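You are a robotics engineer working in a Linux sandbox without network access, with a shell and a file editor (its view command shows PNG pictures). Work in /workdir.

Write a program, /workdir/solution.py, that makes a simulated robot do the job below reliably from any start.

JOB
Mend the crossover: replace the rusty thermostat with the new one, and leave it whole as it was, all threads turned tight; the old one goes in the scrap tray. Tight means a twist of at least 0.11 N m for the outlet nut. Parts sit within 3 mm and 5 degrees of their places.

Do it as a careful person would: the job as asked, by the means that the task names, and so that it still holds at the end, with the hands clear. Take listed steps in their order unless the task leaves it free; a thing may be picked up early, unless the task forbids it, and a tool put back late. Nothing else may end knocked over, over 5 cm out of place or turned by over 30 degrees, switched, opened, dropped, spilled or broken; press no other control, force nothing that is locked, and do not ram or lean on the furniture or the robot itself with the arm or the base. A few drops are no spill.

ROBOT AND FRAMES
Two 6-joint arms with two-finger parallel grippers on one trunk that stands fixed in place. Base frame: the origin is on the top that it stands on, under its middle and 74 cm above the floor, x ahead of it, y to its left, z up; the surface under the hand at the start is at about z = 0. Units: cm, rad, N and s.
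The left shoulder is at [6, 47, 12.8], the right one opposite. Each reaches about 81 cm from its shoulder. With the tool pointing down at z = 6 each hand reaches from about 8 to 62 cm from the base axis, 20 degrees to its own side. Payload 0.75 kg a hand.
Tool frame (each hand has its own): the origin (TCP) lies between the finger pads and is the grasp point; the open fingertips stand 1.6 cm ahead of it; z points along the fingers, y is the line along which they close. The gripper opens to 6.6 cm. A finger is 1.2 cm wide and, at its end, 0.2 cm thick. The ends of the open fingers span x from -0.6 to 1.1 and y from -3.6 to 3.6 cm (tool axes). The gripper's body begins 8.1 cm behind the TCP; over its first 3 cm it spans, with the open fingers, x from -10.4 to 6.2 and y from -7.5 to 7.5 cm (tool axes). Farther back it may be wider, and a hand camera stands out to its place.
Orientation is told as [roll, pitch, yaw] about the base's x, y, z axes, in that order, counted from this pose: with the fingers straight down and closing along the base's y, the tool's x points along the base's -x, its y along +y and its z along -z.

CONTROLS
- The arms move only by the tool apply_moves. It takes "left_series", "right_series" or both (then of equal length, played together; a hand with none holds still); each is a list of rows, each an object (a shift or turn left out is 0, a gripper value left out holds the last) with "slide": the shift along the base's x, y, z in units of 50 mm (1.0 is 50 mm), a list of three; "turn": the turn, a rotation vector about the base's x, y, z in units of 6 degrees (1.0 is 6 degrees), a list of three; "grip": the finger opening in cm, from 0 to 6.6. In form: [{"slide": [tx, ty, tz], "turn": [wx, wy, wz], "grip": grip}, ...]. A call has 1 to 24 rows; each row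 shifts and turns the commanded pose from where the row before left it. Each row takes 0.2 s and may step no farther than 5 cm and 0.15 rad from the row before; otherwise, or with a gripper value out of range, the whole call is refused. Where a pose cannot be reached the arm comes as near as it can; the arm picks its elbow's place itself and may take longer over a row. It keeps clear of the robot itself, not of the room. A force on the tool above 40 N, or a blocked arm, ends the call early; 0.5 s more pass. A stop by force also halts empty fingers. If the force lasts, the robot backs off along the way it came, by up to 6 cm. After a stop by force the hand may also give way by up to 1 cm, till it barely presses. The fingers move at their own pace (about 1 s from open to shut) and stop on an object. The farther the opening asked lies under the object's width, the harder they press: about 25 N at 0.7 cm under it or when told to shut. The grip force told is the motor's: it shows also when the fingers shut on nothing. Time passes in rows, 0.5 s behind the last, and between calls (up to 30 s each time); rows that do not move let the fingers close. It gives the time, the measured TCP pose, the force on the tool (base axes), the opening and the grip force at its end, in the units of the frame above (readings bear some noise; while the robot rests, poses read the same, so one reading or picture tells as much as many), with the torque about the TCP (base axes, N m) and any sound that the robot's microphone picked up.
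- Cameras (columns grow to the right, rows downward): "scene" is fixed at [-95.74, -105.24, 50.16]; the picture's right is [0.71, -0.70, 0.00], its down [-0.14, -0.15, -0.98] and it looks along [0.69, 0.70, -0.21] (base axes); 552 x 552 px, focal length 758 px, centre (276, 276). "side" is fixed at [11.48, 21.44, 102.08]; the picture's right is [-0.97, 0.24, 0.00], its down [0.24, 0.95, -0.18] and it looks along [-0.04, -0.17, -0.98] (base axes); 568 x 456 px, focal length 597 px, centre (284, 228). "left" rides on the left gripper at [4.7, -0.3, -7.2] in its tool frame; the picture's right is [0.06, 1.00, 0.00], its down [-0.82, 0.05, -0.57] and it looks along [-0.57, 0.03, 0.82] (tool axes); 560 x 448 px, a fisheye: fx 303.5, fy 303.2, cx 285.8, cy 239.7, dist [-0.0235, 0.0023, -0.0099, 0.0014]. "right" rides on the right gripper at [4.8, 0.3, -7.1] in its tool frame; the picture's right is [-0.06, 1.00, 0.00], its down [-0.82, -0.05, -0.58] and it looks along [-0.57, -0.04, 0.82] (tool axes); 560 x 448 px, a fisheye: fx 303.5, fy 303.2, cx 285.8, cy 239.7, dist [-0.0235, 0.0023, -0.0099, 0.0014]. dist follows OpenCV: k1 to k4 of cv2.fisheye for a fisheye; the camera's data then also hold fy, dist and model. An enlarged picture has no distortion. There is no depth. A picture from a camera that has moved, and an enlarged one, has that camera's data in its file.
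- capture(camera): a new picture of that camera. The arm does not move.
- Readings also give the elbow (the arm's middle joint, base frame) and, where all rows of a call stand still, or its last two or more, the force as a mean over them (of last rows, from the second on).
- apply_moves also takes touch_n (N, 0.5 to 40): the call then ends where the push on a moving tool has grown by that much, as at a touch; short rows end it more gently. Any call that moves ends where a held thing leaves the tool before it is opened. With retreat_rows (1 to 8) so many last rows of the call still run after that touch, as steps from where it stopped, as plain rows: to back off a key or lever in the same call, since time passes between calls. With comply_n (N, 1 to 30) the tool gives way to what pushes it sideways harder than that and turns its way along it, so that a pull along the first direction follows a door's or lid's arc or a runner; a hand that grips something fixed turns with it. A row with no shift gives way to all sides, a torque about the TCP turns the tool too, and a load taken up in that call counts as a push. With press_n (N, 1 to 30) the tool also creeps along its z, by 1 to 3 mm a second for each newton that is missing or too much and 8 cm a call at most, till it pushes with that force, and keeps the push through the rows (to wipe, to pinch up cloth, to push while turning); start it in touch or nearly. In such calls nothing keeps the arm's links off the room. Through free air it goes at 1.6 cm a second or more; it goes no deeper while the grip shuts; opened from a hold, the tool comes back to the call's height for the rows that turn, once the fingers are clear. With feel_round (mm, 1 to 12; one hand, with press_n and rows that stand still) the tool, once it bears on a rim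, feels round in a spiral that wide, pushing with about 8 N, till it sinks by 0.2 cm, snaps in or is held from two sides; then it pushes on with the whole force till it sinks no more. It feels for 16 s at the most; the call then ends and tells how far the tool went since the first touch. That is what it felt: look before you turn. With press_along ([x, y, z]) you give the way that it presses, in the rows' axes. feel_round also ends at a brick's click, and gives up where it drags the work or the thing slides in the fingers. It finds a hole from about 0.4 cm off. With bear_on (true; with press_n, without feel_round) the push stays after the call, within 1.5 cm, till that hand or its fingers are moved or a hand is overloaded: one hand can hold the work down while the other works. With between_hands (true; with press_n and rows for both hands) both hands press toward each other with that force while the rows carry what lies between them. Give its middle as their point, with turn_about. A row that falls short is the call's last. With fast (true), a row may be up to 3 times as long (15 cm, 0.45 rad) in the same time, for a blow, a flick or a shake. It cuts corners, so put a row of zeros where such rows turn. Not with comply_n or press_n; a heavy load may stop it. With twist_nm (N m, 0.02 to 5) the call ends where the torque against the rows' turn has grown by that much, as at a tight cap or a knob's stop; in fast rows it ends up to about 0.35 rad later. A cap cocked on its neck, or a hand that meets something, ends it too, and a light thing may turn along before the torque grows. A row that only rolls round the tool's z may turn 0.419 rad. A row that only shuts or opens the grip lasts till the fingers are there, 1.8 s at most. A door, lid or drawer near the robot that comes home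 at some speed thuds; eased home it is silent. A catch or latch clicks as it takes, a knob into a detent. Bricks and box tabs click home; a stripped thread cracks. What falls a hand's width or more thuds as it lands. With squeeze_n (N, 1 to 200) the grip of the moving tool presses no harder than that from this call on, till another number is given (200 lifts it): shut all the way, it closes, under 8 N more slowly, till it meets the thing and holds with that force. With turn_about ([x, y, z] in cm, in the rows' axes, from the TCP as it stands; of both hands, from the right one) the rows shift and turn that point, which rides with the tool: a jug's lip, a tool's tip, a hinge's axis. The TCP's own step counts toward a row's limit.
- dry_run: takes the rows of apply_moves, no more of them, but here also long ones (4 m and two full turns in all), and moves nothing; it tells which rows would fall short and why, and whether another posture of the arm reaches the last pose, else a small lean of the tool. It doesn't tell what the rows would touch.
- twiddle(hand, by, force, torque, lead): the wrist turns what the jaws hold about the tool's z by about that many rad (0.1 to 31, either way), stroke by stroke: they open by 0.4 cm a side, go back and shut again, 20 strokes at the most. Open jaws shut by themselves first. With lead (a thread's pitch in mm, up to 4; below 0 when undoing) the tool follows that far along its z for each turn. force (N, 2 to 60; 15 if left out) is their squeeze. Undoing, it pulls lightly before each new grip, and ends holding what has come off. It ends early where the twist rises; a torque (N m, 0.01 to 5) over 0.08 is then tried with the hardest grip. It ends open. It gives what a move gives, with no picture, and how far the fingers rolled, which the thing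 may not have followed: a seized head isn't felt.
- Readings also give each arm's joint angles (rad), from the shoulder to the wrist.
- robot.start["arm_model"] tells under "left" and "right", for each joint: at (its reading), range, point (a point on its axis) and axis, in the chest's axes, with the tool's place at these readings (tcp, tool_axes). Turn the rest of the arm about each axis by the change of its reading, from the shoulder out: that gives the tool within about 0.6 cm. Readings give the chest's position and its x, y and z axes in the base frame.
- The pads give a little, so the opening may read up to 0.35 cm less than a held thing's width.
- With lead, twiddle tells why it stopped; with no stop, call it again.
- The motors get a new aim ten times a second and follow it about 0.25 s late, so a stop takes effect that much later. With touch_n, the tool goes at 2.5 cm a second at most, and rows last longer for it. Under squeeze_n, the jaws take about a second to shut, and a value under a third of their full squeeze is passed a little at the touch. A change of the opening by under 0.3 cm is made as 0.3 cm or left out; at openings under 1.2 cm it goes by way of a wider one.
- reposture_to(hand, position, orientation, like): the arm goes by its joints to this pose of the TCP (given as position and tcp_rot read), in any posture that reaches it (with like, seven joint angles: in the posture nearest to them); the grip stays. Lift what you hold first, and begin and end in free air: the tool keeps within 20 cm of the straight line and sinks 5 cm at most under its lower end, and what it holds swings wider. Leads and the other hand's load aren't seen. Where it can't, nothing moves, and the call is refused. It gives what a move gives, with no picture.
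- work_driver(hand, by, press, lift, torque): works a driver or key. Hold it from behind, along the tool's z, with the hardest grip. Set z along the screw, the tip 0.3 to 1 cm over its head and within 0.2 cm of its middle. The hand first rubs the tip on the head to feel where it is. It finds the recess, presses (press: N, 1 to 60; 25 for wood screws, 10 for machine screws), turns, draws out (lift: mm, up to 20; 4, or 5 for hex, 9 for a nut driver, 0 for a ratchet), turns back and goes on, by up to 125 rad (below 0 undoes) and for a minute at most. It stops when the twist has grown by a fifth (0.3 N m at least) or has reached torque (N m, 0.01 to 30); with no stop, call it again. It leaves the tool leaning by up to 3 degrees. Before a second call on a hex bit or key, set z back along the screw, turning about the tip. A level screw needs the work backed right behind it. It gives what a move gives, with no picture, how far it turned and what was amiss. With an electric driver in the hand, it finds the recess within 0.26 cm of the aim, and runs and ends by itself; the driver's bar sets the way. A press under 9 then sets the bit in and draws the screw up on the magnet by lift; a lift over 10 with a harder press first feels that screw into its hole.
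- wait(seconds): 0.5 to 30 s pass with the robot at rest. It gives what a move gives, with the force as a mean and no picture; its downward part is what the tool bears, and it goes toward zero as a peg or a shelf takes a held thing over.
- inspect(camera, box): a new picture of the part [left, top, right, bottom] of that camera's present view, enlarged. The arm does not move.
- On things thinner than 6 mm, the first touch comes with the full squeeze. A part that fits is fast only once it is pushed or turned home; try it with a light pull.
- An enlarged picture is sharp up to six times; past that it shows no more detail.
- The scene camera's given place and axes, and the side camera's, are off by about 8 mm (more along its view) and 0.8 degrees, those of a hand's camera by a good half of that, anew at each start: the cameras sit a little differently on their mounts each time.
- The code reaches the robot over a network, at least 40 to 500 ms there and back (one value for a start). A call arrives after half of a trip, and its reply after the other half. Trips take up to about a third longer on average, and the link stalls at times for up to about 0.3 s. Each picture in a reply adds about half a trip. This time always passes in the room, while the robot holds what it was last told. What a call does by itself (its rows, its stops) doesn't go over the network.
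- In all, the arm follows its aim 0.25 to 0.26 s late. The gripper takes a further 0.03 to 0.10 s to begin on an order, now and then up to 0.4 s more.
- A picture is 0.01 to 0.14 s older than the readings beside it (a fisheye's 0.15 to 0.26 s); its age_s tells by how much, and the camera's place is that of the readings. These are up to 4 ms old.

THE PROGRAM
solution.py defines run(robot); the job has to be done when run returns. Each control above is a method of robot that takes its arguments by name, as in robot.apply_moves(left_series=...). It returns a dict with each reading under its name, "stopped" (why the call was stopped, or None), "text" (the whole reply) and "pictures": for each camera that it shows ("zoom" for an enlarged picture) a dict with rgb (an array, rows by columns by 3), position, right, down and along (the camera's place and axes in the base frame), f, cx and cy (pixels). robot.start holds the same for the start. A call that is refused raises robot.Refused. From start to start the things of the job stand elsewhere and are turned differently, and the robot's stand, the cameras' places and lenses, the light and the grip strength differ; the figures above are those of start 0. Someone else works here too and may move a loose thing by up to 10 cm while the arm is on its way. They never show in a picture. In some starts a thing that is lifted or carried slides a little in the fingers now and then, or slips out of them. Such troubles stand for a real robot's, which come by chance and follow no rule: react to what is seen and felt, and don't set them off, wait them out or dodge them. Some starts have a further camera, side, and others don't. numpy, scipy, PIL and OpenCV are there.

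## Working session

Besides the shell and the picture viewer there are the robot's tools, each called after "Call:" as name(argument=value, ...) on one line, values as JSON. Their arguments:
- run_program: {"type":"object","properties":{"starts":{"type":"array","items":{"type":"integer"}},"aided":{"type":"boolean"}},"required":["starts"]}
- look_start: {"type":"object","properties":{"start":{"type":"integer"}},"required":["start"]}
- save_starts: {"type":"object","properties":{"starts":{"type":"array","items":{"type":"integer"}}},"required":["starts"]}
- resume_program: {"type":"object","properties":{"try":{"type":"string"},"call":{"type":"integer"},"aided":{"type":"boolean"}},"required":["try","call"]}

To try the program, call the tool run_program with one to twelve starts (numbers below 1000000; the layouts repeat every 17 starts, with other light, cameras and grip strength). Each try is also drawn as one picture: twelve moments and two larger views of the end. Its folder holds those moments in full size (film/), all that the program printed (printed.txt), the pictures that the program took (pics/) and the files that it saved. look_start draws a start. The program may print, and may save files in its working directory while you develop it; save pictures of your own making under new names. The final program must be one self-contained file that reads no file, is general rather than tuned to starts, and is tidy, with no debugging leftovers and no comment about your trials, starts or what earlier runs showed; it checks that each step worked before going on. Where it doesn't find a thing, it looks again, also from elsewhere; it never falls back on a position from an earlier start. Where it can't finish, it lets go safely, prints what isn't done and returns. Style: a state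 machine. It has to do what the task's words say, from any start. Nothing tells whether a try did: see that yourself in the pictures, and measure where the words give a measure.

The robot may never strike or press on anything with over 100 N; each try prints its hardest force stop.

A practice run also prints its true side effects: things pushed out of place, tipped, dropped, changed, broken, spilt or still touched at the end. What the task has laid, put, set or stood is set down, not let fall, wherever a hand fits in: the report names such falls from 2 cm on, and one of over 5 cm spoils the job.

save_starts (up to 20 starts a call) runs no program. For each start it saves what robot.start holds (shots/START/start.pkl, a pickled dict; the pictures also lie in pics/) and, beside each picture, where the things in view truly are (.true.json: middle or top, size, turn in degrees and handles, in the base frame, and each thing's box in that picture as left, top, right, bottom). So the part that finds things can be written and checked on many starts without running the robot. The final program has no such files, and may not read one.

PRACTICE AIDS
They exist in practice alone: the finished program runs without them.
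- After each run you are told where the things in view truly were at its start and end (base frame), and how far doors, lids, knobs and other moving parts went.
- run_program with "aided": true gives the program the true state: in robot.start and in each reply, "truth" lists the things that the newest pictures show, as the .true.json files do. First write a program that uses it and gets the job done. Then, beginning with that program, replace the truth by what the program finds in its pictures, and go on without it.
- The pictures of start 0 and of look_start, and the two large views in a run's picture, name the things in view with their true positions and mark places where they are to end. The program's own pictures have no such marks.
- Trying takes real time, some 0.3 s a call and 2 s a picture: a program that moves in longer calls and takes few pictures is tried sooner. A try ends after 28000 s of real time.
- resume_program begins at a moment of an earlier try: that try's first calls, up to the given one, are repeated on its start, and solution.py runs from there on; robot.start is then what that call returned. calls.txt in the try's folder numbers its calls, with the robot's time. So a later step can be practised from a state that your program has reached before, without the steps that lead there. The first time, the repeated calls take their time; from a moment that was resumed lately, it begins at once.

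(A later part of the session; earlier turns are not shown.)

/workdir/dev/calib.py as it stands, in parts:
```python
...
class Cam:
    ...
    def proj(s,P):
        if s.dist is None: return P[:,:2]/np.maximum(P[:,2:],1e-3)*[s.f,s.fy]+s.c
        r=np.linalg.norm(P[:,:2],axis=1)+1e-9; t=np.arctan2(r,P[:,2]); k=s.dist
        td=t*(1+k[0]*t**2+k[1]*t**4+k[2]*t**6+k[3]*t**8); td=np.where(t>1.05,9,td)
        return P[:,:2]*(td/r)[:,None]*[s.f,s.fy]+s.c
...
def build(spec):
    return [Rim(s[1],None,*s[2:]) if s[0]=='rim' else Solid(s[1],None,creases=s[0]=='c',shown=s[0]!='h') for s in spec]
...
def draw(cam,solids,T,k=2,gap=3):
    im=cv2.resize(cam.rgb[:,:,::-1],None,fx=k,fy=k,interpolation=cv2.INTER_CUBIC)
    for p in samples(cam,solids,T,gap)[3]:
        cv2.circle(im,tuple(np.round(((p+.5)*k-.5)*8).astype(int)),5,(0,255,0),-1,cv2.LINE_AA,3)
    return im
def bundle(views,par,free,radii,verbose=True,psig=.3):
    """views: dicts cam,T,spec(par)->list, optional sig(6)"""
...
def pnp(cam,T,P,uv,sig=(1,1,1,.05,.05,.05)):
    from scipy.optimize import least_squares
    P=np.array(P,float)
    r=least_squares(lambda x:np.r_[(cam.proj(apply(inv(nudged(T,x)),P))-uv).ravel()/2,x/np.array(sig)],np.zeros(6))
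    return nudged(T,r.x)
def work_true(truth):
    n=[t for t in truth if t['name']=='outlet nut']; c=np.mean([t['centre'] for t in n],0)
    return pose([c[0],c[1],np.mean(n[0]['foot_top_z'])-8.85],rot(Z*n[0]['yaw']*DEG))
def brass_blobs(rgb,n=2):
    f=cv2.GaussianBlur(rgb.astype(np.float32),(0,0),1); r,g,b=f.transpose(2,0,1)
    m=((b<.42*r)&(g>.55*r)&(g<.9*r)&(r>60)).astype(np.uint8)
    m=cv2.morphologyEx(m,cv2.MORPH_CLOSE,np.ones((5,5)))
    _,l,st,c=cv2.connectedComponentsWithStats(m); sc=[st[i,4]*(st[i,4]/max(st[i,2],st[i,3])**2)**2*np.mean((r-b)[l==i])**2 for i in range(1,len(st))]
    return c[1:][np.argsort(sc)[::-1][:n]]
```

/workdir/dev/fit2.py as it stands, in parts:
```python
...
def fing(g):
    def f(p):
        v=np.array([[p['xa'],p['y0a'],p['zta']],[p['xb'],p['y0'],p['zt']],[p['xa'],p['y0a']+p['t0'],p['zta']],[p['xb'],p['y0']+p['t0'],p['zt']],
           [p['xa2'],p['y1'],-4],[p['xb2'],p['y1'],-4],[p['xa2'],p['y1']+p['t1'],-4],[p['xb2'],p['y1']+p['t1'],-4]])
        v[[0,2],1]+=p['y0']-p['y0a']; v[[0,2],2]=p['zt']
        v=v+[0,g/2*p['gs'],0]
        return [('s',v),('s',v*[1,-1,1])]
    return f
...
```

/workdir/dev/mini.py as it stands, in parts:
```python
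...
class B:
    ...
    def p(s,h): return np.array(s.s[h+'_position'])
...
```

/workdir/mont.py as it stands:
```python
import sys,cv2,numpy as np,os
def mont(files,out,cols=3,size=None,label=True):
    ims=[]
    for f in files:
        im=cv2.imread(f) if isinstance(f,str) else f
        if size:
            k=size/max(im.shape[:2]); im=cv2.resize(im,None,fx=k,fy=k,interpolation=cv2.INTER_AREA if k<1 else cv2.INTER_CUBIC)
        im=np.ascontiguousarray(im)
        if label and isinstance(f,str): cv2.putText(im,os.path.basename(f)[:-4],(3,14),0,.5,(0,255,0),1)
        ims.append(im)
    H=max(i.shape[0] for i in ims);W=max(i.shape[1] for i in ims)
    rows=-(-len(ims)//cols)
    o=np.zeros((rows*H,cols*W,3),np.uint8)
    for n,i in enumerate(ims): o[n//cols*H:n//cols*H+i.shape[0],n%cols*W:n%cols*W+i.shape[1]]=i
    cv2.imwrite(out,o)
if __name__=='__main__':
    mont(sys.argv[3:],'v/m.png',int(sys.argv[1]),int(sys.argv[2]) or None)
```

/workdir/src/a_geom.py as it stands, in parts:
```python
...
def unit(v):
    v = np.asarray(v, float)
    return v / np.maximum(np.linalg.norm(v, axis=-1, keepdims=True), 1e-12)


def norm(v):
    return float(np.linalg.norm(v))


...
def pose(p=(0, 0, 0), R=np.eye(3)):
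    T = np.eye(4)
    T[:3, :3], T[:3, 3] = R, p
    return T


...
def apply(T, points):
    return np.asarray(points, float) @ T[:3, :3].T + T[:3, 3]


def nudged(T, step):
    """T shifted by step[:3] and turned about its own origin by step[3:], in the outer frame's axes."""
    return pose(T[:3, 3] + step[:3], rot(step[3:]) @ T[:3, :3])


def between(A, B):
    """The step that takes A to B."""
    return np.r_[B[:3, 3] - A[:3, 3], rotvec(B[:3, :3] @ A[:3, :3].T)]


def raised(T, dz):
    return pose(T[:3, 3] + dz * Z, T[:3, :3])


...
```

View /workdir/v/m.png

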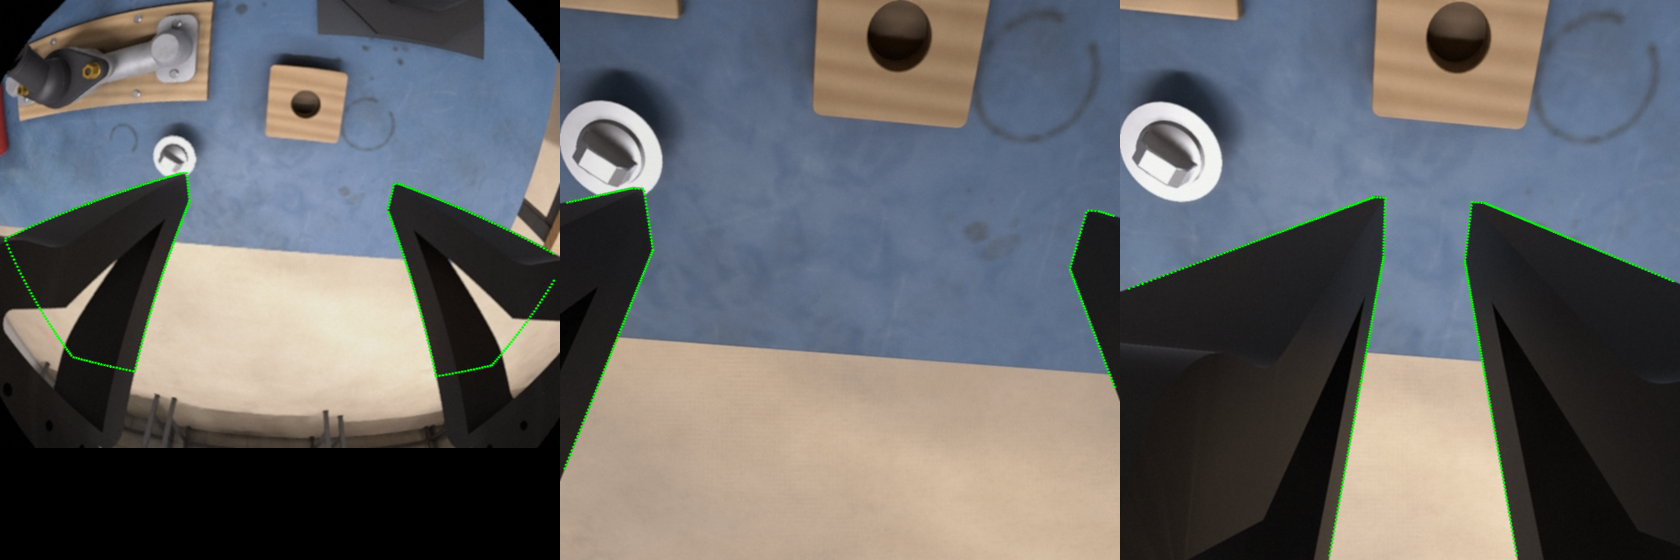

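```bash
cd /workdir/dev; cat > fit3.py <<'E'
from shapes import *
from mini import rot as rr
from fit2 import fing
fp,mounts=pickle.load(open('fit2.pkl','rb')); p,fixed=pickle.load(open('fit1.pkl','rb'))
for k in ('bz','fz','ez','ez2','pz','pz0','z0','z1','dz','dz2','dz3','spz'): p[k]+=.085
p.update(nf=.15,nh=1.1,sh=.1,sh2=.3,sr=.5,sr2=.38,z1=7.0,fz=2.0)
for v in fixed: v['T']=raised(v['T'],.085); v['spec']=whole
def fmask(c,M,g):
    m=np.zeros(c.rgb.shape[:2],np.uint8)
    for _,v in fing(g)(fp):
        v=np.vstack([v,v[4:]+[0,0,-2]]); t=np.linspace(0,1,8)[:,None,None,None]; P=(v[None,:,None]*t+v[None,None]*(1-t)).reshape(-1,3)
        uv=c.proj(apply(inv(M),P)); uv=uv[np.abs(uv-250).max(1)<800]; cv2.fillConvexPoly(m,cv2.convexHull(uv.astype(np.int32)),1)
    return cv2.dilate(m,np.ones((7,7)))
views=[]
for d in sorted(glob.glob('/workdir/runs/005_*')):
    log=pickle.load(open(d+'/log.pkl','rb')); W=work_true(log[0][2]['truth'])
    for i,l in enumerate(log):
        if l[2]['stopped']: print(i,l[2]['stopped'],list(l[1])[0],len(list(l[1].values())[0]),list(l[1].values())[0][0],log[i-1][3]['left_position'],log[i-1][3]['right_position'],l[3]['left_position'],l[3]['right_position'])
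    for h in ('left','right'):
        L=[l for l in log if l[0]=='capture' and l[1]['camera']==h][7:]; M=mounts[(d[-7:],h)]; E=np.eye(4)
        for l in L:
            c=Cam(l[2]['pictures'][h]); c.mask=fmask(c,M,6.6); tool=pose(l[3][h+'_position'],rr(l[3][h+'_tcp_rot'])); T=inv(W)@tool@M
            P=np.array([[5.6,0,8.9],[-5.6,0,8.9]]); pr=c.proj(apply(inv(T),P)); bl=brass_blobs(c.rgb,4)
            if len(bl)==0: continue
            D=np.linalg.norm(pr[:,None]-bl[None],axis=2); ok=D.min(1)<45
            if ok.any(): T=pnp(c,T,P[ok],bl[D.argmin(1)][ok],(.3,.3,.3,.04,.04,.04))
            views.append(dict(cam=c,T=T,spec=whole,key=(d[-7:],h),tool=tool,q=np.array(l[3][h+'_joint angles']),W=W,M=M,model=log[0][2]['arm_model'][h],F=np.r_[l[3][h+'_contact_force'],l[3][h+'_ft_torque']],sig=[.5,.5,.5,.04,.04,.04]))
bundle(views,p,[],[20,16,12,10,8,6,4,3,2])
print(np.array([v['stat'][1] for v in views]).round(2))
good=[v for v in views if v['stat'][1]>.6]
for v in good: v['sig']=[3,3,3,.2,.2,.2]
bundle(good+fixed,p,[k for k in p if k not in('stud','z1','spz','bch')],[4,3,3,2,2,2,2,1.5,1.5])
print(np.mean([np.sqrt(np.diag(v['cov'])) for v in good],0)*[1,1,1,57,57,57])
pickle.dump((p,good),open('fit3.pkl','wb'))
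E
time python3 fit3.py
```

```text
78 stopped in row 11 (right hand): the force on the tool passed its limit at 40 N (the readings are from after the stop); the commanded pose is now the measured one right_series 11 {'slide': [np.float64(-0.03959113338829703), np.float64(0.6232938858928938), np.float64(-0.07353890013044265)], 'turn': [np.float64(-0.21119869934563046), np.float64(0.11138897650622948), np.float64(1.217972198844066)]} [24.36, 32.78, 28.19] [24.45, -32.81, 28.54] [24.36, 32.79, 28.19] [22.54, -1.34, 23.38]
med res/inliers [0.307 0.81 ] worst 0.3607305936073059
[0.81 0.79 0.36 0.84 0.88 0.79 0.83 0.77 0.82 0.84 0.81 0.82 0.86 0.82 0.84 0.84 0.82 0.8  0.8  0.78 0.78 0.82 0.84 0.84 0.82 0.83 0.84 0.85 0.84 0.84 0.85 0.85 0.76 0.77 0.78 0.83 0.83 0.8  0.84
 0.84 0.81 0.86 0.8  0.84 0.84 0.85 0.84 0.83 0.85 0.85 0.88 0.86 0.87 0.82 0.81 0.83 0.85 0.85 0.86 0.84 0.87 0.86 0.85 0.85 0.72 0.72 0.47 0.83 0.84 0.43 0.81 0.82 0.58 0.84 0.81 0.79 0.83 0.8
 0.84 0.83 0.87 0.85 0.9  0.9  0.87 0.83 0.87 0.86 0.86 0.49 0.87 0.86 0.87 0.9  0.49 0.86]
med res/inliers [0.197 0.842] worst 0.6471215351812367
bx=15.992(5), by0=-5.007(4), by1=6.955(5), bz=1.020(4), sx=6.907(4), sy=4.839(4), sr=0.478(2), sh=0.275(12), sr2=0.390(228), sh2=0.313(92), fx=12.424(4), fw=2.350(3), fy0=-2.586(4), fy1=5.371(5), fr=1.395(10), fz=2.067(8), fb0=-1.519(6), fb1=4.469(8), ex=12.411(5), ey=1.397(3), er=2.094(2), ez=4.511(12), er2=1.494(12), ez2=5.350(9), pr=1.544(3), pz=3.911(20), pz0=3.744(28), py0=0.119(9), cr=2.725(9), z0=5.800(3), z2=8.273(4), R1=3.483(2), R2=1.184(2), dr=2.441(3), dz=10.187(20), dr2=2.283(17), dz2=10.693(38), dr3=1.896(21), dz3=11.253(14), lean=0.619(1), spr=1.643(1), spl=5.655(8), br=1.711(2), bl=5.234(8), nr=0.845(2), nf=0.132(11), nh=1.092(5), naf=0.669(2), hr=0.391(2),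 ch=0.069(7), spy=0.040(8)
[0.027 0.026 0.019 0.057 0.059 0.039]
real	0m22.917s
user	0m33.216s
sys	0m1.043s
```

```bash
cd /workdir/dev; cat > fit4.py <<'E'
from shapes import *
from scipy.optimize import least_squares
p,good=pickle.load(open('fit3.pkl','rb'))
IDX=[0,1,3,4,5,6]
def fk(m,q):
    T=pose([0,0,12.8]); ax=[];pt=[]
    for j in IDX:
        a=unit(m['axis'][j]); c=np.array(m['point'][j]); ax.append(T[:3,:3]@a); pt.append(apply(T,c)); R=rot(a*(q[j]-m['at'][j])); T=T@pose(c-R@c,R)
    u,_,v=np.linalg.svd(np.array(m['tool_axes']).T)
    return T@pose(m['tcp'],u@v),np.array(ax),np.array(pt)
if __name__=='__main__':
  for n,key in enumerate(sorted({v['key'] for v in good})):
    V=[v for v in good if v['key']==key]; print(key)
    for v in V:
        v['true']=v['W']@v['T']@inv(v['M']); b=between(v['tool'],v['true']); c=between(fk(v['model'],v['q'])[0],v['tool'])
        if n in (2,5): print('  ',v['q'][IDX].round(2),b[:3].round(2),(b[3:]/DEG).round(2),'fk',c[:3].round(2),(c[3:]/DEG).round(1))
    def res(x,full=False):
        r=[]
        for v in V:
            T0,ax,pt=fk(v['model'],v['q']); q=v['q'].copy(); q[IDX]+=x[:6]
            tq=np.cross((pt[5]+0*T0[:3,3])-pt,-Z); tq=(tq*ax).sum(1); q[IDX]+=x[6:12]*tq/40
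            T=nudged(v['tool'],between(T0,fk(v['model'],q)[0]))@nudged(np.eye(4),x[18:24])
            r.append(between(T,nudged(v['W'],x[12:18])@v['T']@inv(v['M'])))
        r=np.array(r)
        if full: return r
        return np.r_[(r/[.05,.05,.05,.003,.003,.003]).ravel(),x/np.r_[[.04]*6,[.03]*6,.05,.05,.05,.002,.002,.006,.5,.5,.5,.01,.01,.01]]
    x=least_squares(res,np.zeros(24)).x; r=res(x,True)
    print(' off',(x[:6]/DEG).round(2),'sag',(x[6:12]/DEG).round(2),'\n W',x[12:15].round(2),(x[15:18]/DEG).round(2),'tool',x[18:21].round(2),(x[21:]/DEG).round(2),'rms',r.std(0)*[1,1,1,57,57,57])
E
time python3 fit4.py
```

```text
('_start2', 'left')
 off [-0.09 -0.76  0.36  1.05 -0.92  1.59] sag [ 0.    0.32 -0.13 -0.92 -0.39 -0.  ] 
 W [ 0.01 -0.02 -0.  ] [ 0.03 -0.05 -0.08] tool [ 0.79 -0.55 -0.98] [-0.12 -0.12 -0.09] rms [0.035 0.044 0.043 0.088 0.092 0.101]
('_start2', 'right')
 off [-0.39  0.95  1.61 -2.96  4.4   3.15] sag [-0.   -0.   -4.35  0.22  2.25 -0.  ] 
 W [-0.05 -0.02  0.  ] [-0.08 -0.32 -1.53] tool [0.21 0.11 0.31] [-0.2   0.28  0.19] rms [0.162 0.157 0.361 0.744 0.292 0.11 ]
('start14', 'left')
   [ 1.24 -0.15  1.82 -0.12  1.48 -0.13] [ 0.19  0.63 -0.11] [-0.24  1.38 -3.68] fk [-0.   -0.03  0.01] [-0.   0.1 -0. ]
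   [ 1.22 -0.13  1.74 -0.03  1.44 -0.02] [ 0.07  0.64 -0.3 ] [ 0.38  0.53 -5.55] fk [ 0.01 -0.02 -0.06] [-0.  -0.  -0.1]
   [1.25 0.27 1.24 0.08 1.61 0.38] [ 0.1   0.73 -0.09] [-0.53  0.49 -5.25] fk [-0.02  0.01  0.01] [ 0. -0. -0.]
   [1.23 0.5  0.89 0.02 2.06 0.5 ] [-0.08  0.33 -0.03] [-2.17  2.36 -4.97] fk [-0.03  0.01  0.  ] [ 0.1 -0.1 -0. ]
   [1.08 0.26 1.34 0.23 1.77 0.58] [-0.17  0.01  0.01] [-1.49  1.11 -5.49] fk [-0.01  0.01 -0.01] [ 0.1  0.1 -0. ]
   [1.25 0.4  0.96 0.07 1.91 0.9 ] [ 0.08  0.75 -0.14] [-1.49  2.24 -5.27] fk [-0.01 -0.   -0.  ] [ 0.   0.  -0.1]
   [ 1.26  0.4   1.06 -0.07  1.68  1.07] [-0.17  0.36 -0.05] [-0.3   1.82 -5.48] fk [-0.05 -0.01 -0.04] [ 0.1 -0.   0.1]
   [ 1.02 -0.05  1.6   0.23  1.63  1.04] [-0.08  0.03 -0.06] [-1.8   0.32 -4.91] fk [-0.01 -0.02 -0.01] [ 0.1 -0.  -0. ]
   [1.1  0.02 1.49 0.24 1.59 1.28] [-0.04  0.57 -0.06] [-1.65  0.17 -5.15] fk [-0.04 -0.05 -0.01] [-0.1  0.1 -0. ]
   [ 1.18  0.03  1.59 -0.02  1.59  1.51] [-0.16  0.08  0.03] [-1.29  1.76 -5.19] fk [ 0.03 -0.01  0.01] [-0.1 -0.1  0.1]
   [ 1.2  -0.02  1.56  0.09  1.74  1.71] [ 0.23  0.05 -0.51] [-1.26  0.81 -5.58] fk [ 0.01 -0.   -0.01] [0.  0.1 0. ]
   [1.23 0.3  1.12 0.23 1.68 1.93] [-0.13  0.78  0.09] [-1.18  0.53 -5.31] fk [-0.    0.04  0.02] [-0.  0. -0.]
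   [1.18 0.23 1.3  0.3  1.58 2.02] [-0.12 -0.05  0.11] [-1.94  0.25 -5.11] fk [-0.02 -0.03 -0.04] [-0. -0.  0.]
   [1.25 0.01 1.47 0.09 1.55 2.28] [ 0.07 -0.18 -0.29] [-0.94  1.02 -5.23] fk [-0.07  0.01  0.02] [-0.   0.1 -0.1]
   [ 1.17 -0.11  1.62  0.23  1.51  2.36] [-0.01 -0.18 -0.06] [-1.17 -0.62 -5.54] fk [0.01 0.02 0.02] [-0.  -0.1  0. ]
 off [-0.79  0.28 -1.18  0.98  1.1  -4.61] sag [-0.   -0.39  0.38  5.22  8.98 -0.  ] 
 W [-0.02 -0.05  0.08] [ 0.28 -0.05  1.02] tool [ 0.33 -0.02  0.61] [0.03 0.28 0.28] rms [0.113 0.238 0.132 0.354 0.388 0.402]
('start14', 'right')
 off [ 0.6   2.77  0.76 -3.56  2.15 -0.06] sag [-0.   -0.72 -5.11  0.26 -0.23 -0.  ] 
 W [-0.01 -0.02  0.  ] [ 0.03  0.1  -0.31] tool [ 0.29 -0.03  0.23] [-0.26  0.4  -0.01] rms [0.08  0.102 0.363 0.638 0.238 0.282]
('start15', 'left')
 off [ 0.09  0.27  0.82  0.27 -0.32 -0.76] sag [-0.   -0.33 -1.14  2.83  6.42  0.  ] 
 W [-0.02  0.01  0.05] [ 0.25 -0.04  0.59] tool [ 0.65 -0.24 -0.37] [ 0.24 -0.34  0.06] rms [0.103 0.186 0.135 0.228 0.35  0.478]
('start15', 'right')
   [ 1.32  0.69  0.49 -0.11  2.19 -0.14] [-0.48  0.52 -0.52] [ 2.64 -1.74 -1.94] fk [-0.   -0.01 -0.01] [-0.   0.1 -0. ]
   [ 1.33  0.1   1.55 -0.04  1.55  0.1 ] [-0.52  1.37 -0.46] [ 1.79 -1.52 -0.84] fk [-0.02  0.01 -0.04] [-0.  0.  0.]
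   [ 1.34  0.45  0.95 -0.15  1.76  0.25] [-0.82  0.57 -0.65] [ 2.6  -1.14 -0.61] fk [ 0.01 -0.    0.04] [0. 0. 0.]
   [1.32 0.78 0.34 0.01 2.19 0.41] [-0.72  1.   -0.76] [ 2.29 -1.6  -1.52] fk [-0.03  0.02  0.01] [-0.  -0.1  0. ]
   [1.2  0.5  0.83 0.15 2.01 0.55] [-0.84  1.41 -0.89] [ 1.72 -2.14 -1.11] fk [ 0.03  0.   -0.  ] [ 0.  -0.   0.1]
   [1.24 0.13 1.47 0.11 1.45 0.7 ] [-0.54  1.24 -0.38] [ 1.29 -1.08 -1.26] fk [0.03 0.01 0.06] [ 0.2 -0.  -0. ]
   [1.28 0.49 0.91 0.18 1.76 0.96] [-0.69  0.54 -0.45] [ 2.64 -1.75 -1.53] fk [-0.01  0.01  0.04] [ 0.1  0.  -0.1]
   [1.3  0.34 1.18 0.1  1.66 1.12] [-0.74  1.45 -0.65] [ 2.23 -0.94 -1.17] fk [ 0.03  0.01 -0.03] [-0.  -0.1 -0. ]
   [1.2  0.12 1.37 0.05 1.71 1.18] [-0.74  1.25 -0.63] [ 2.16 -1.67 -1.26] fk [ 0.05 -0.02  0.02] [ 0.   0.  -0.1]
   [1.32 0.5  0.89 0.02 1.8  1.48] [-0.73  0.87 -0.5 ] [ 2.42 -1.35 -1.33] fk [ 0.03 -0.02  0.  ] [0. 0. 0.]
   [1.21 0.18 1.29 0.21 1.63 1.56] [-0.72  1.55 -0.78] [ 1.52 -1.81 -1.32] fk [ 0. -0.  0.] [-0.   0.  -0.1]
   [1.18 0.17 1.29 0.1  1.62 1.69] [-0.85  1.25 -0.54] [ 2.36 -1.06 -0.87] fk [-0.   -0.02  0.03] [-0.1 -0.  -0. ]
   [1.28 0.23 1.29 0.12 1.65 1.96] [-0.44  1.06 -0.37] [ 2.63 -1.69 -1.26] fk [-0.   -0.02  0.03] [ 0. -0. -0.]
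   [ 1.28  0.42  0.93 -0.03  1.81  2.12] [-0.9   0.97 -0.65] [ 2.55 -1.17 -0.86] fk [0.01 0.   0.02] [-0.   0.  -0.1]
   [ 1.27  0.35  1.2  -0.11  1.59  2.29] [-0.6   1.21 -0.45] [ 2.48 -1.41 -0.67] fk [0.05 0.   0.04] [ 0.  -0.2 -0. ]
   [1.18 0.35 1.15 0.2  1.54 2.4 ] [-0.47  1.07 -0.57] [ 1.54 -2.1  -1.5 ] fk [-0.01  0.02 -0.03] [0.  0.  0.1]
 off [ 1.35  1.94 -2.98 -0.79 -1.22  0.98] sag [ 0.   -0.89  1.47  4.16  6.74  0.  ] 
 W [0.06 0.08 0.06] [-0.21  0.27  1.35] tool [ 0.1  -0.02  0.73] [-0.16  0.31  0.05] rms [0.141 0.268 0.131 0.299 0.263 0.278]
real	0m4.940s
user	0m4.893s
sys	0m0.240s
```

```bash
cd /workdir/dev; cat > t.py <<'E'
from fit2 import *
p,M=pickle.load(open('fit2.pkl','rb'))
ims=[]
for d in ('_start2','start15'):
    log=pickle.load(open(glob.glob('/workdir/runs/005*'+d)[0]+'/log.pkl','rb')); h='left'
    L=[l for l in log if l[0] in('capture',) and l[1]['camera']==h][:7]
    for l in (L[0],L[2],L[4]):
        ims.append(draw(Cam(l[2]['pictures'][h]),build(fing(l[3][h+'_grip_width'])(p)),M[(d,h)],1)[140:340])
mont(ims,'/workdir/v/m.png',3)
E
python3 t.py
```

```text
(no output)
```

View /workdir/v/m.png

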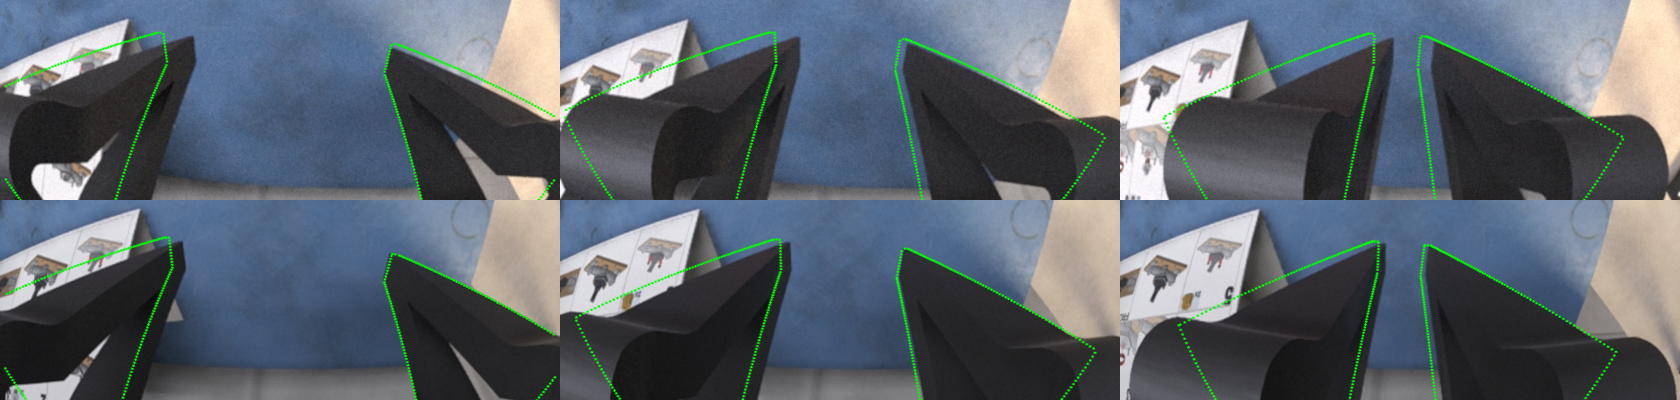

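Call:
save_starts(starts=[17,18,19,20,21,22,23,24,25,26,27,28,29,30,31,32,33,34,35])

```text
shots/17: start.pkl, pics/000_scene.true.json, pics/000_right.true.json, pics/000_left.true.json, pics/000_side.true.json
shots/18: start.pkl, pics/000_scene.true.json, pics/000_right.true.json, pics/000_left.true.json, pics/000_side.true.json
shots/19: start.pkl, pics/000_scene.true.json, pics/000_right.true.json, pics/000_left.true.json, pics/000_side.true.json
shots/20: start.pkl, pics/000_scene.true.json, pics/000_right.true.json, pics/000_left.true.json, pics/000_side.true.json
shots/21: start.pkl, pics/000_scene.true.json, pics/000_right.true.json, pics/000_left.true.json, pics/000_side.true.json
shots/22: start.pkl, pics/000_scene.true.json, pics/000_right.true.json, pics/000_left.true.json, pics/000_side.true.json
shots/23: start.pkl, pics/000_scene.true.json, pics/000_right.true.json, pics/000_left.true.json, pics/000_side.true.json
shots/24: start.pkl, pics/000_scene.true.json, pics/000_right.true.json, pics/000_left.true.json, pics/000_side.true.json
start 25: the simulator could not run this start; take another
shots/26: start.pkl, pics/000_scene.true.json, pics/000_right.true.json, pics/000_left.true.json, pics/000_side.true.json
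shots/27: start.pkl, pics/000_scene.true.json, pics/000_right.true.json, pics/000_left.true.json, pics/000_side.true.json
shots/28: start.pkl, pics/000_scene.true.json, pics/000_right.true.json, pics/000_left.true.json, pics/000_side.true.json
shots/29: start.pkl, pics/000_scene.true.json, pics/000_right.true.json, pics/000_left.true.json, pics/000_side.true.json
shots/30: start.pkl, pics/000_scene.true.json, pics/000_right.true.json, pics/000_left.true.json, pics/000_side.true.json
shots/31: start.pkl, pics/000_scene.true.json, pics/000_right.true.json, pics/000_left.true.json, pics/000_side.true.json
shots/32: start.pkl, pics/000_scene.true.json, pics/000_right.true.json, pics/000_left.true.json, pics/000_side.true.json
shots/33: start.pkl, pics/000_scene.true.json, pics/000_right.true.json, pics/000_left.true.json, pics/000_side.true.json
shots/34: start.pkl, pics/000_scene.true.json, pics/000_right.true.json, pics/000_left.true.json, pics/000_side.true.json
shots/35: start.pkl, pics/000_scene.true.json, pics/000_right.true.json, pics/000_left.true.json, pics/000_side.true.json
```

```bash
cd /workdir/dev; cat > t.py <<'E'
from calib import *
ims=[]
for s in range(36):
    st=pickle.load(open(f'/workdir/shots/{s}/start.pkl','rb'))
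    im=np.ascontiguousarray(st['pictures']['left']['rgb'][:,:,::-1]); cv2.putText(im,str(s),(250,430),0,1.5,(0,0,255),3); ims.append(im)
    if s>16:
        d={}
        for f in sorted(glob.glob(f'/workdir/shots/{s}/pics/*.true.json')):
            for t in json.load(open(f))['things']: d[t['name']]=(t.get('centre'),t['yaw'],t.get('tilt'))
        print(s,list(st['pictures']),d.get('new thermostat'),d['water outlet'][0])
mont(ims,'/workdir/v/m.png',6,270)
E
python3 t.py
```

```text
17 ['scene', 'right', 'left', 'side'] ([5.1, -14.9, 2.0], 15.0, 0) [20.5, -2.5, 10.9]
18 ['scene', 'right', 'left', 'side'] ([25.1, -34.3, 2.2], 67.0, 0) [15.8, -4.6, 11.2]
19 ['scene', 'right', 'left', 'side'] ([18.8, -18.9, 2.3], 95.0, 0) [20.2, -0.5, 11.2]
20 ['scene', 'right', 'left', 'side'] ([21.1, -22.0, 2.0], 154.0, 0) [17.1, -3.9, 10.9]
21 ['scene', 'right', 'left', 'side'] ([17.9, -17.6, 1.8], -25.0, 0) [16.5, 0.4, 10.7]
22 ['scene', 'right', 'left', 'side'] ([13.9, -21.6, 1.5], -154.0, 0) [20.7, -4.7, 10.5]
23 ['scene', 'right', 'left', 'side'] ([20.0, 23.8, 2.2], -155.0, 0) [12.7, 4.5, 11.1]
24 ['scene', 'right', 'left', 'side'] ([27.7, -18.8, 1.4], 71.0, 60) [17.9, -5.3, 10.5]Traceback (most recent call last):
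  File "/workdir/dev/t.py", line 4, in <module>
    st=pickle.load(open(f'/workdir/shots/{s}/start.pkl','rb'))
                   ~~~~^^^^^^^^^^^^^^^^^^^^^^^^^^^^^^^^^^^^^^
FileNotFoundError: [Errno 2] No such file or directory: '/workdir/shots/25/start.pkl'
```

View /workdir/v/m.png

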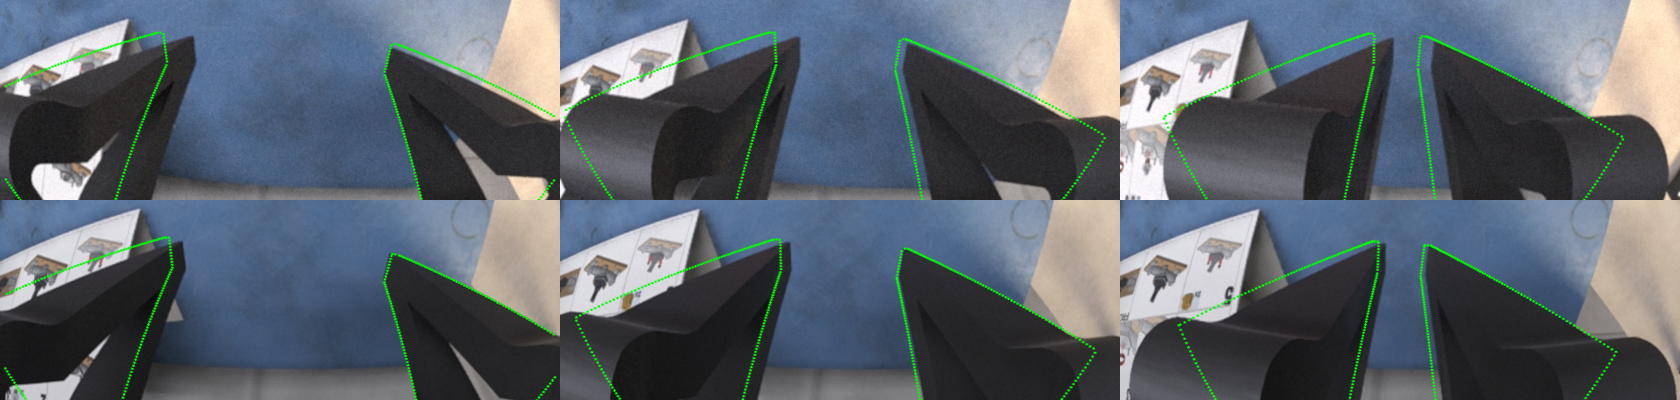

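```bash
cd /workdir/dev; sed -i 's/for s in range(36):/for s in [i for i in range(36) if i!=25]:/; s/if s>16:/if s>33:/' t.py; python3 t.py
```

```text
34 ['scene', 'right', 'left', 'side'] ([5.1, -14.9, 1.9], 15.0, 0) [20.5, -2.5, 10.8]
35 ['scene', 'right', 'left', 'side'] ([25.1, -34.2, 1.6], 67.0, 0) [15.8, -4.6, 10.5]
```

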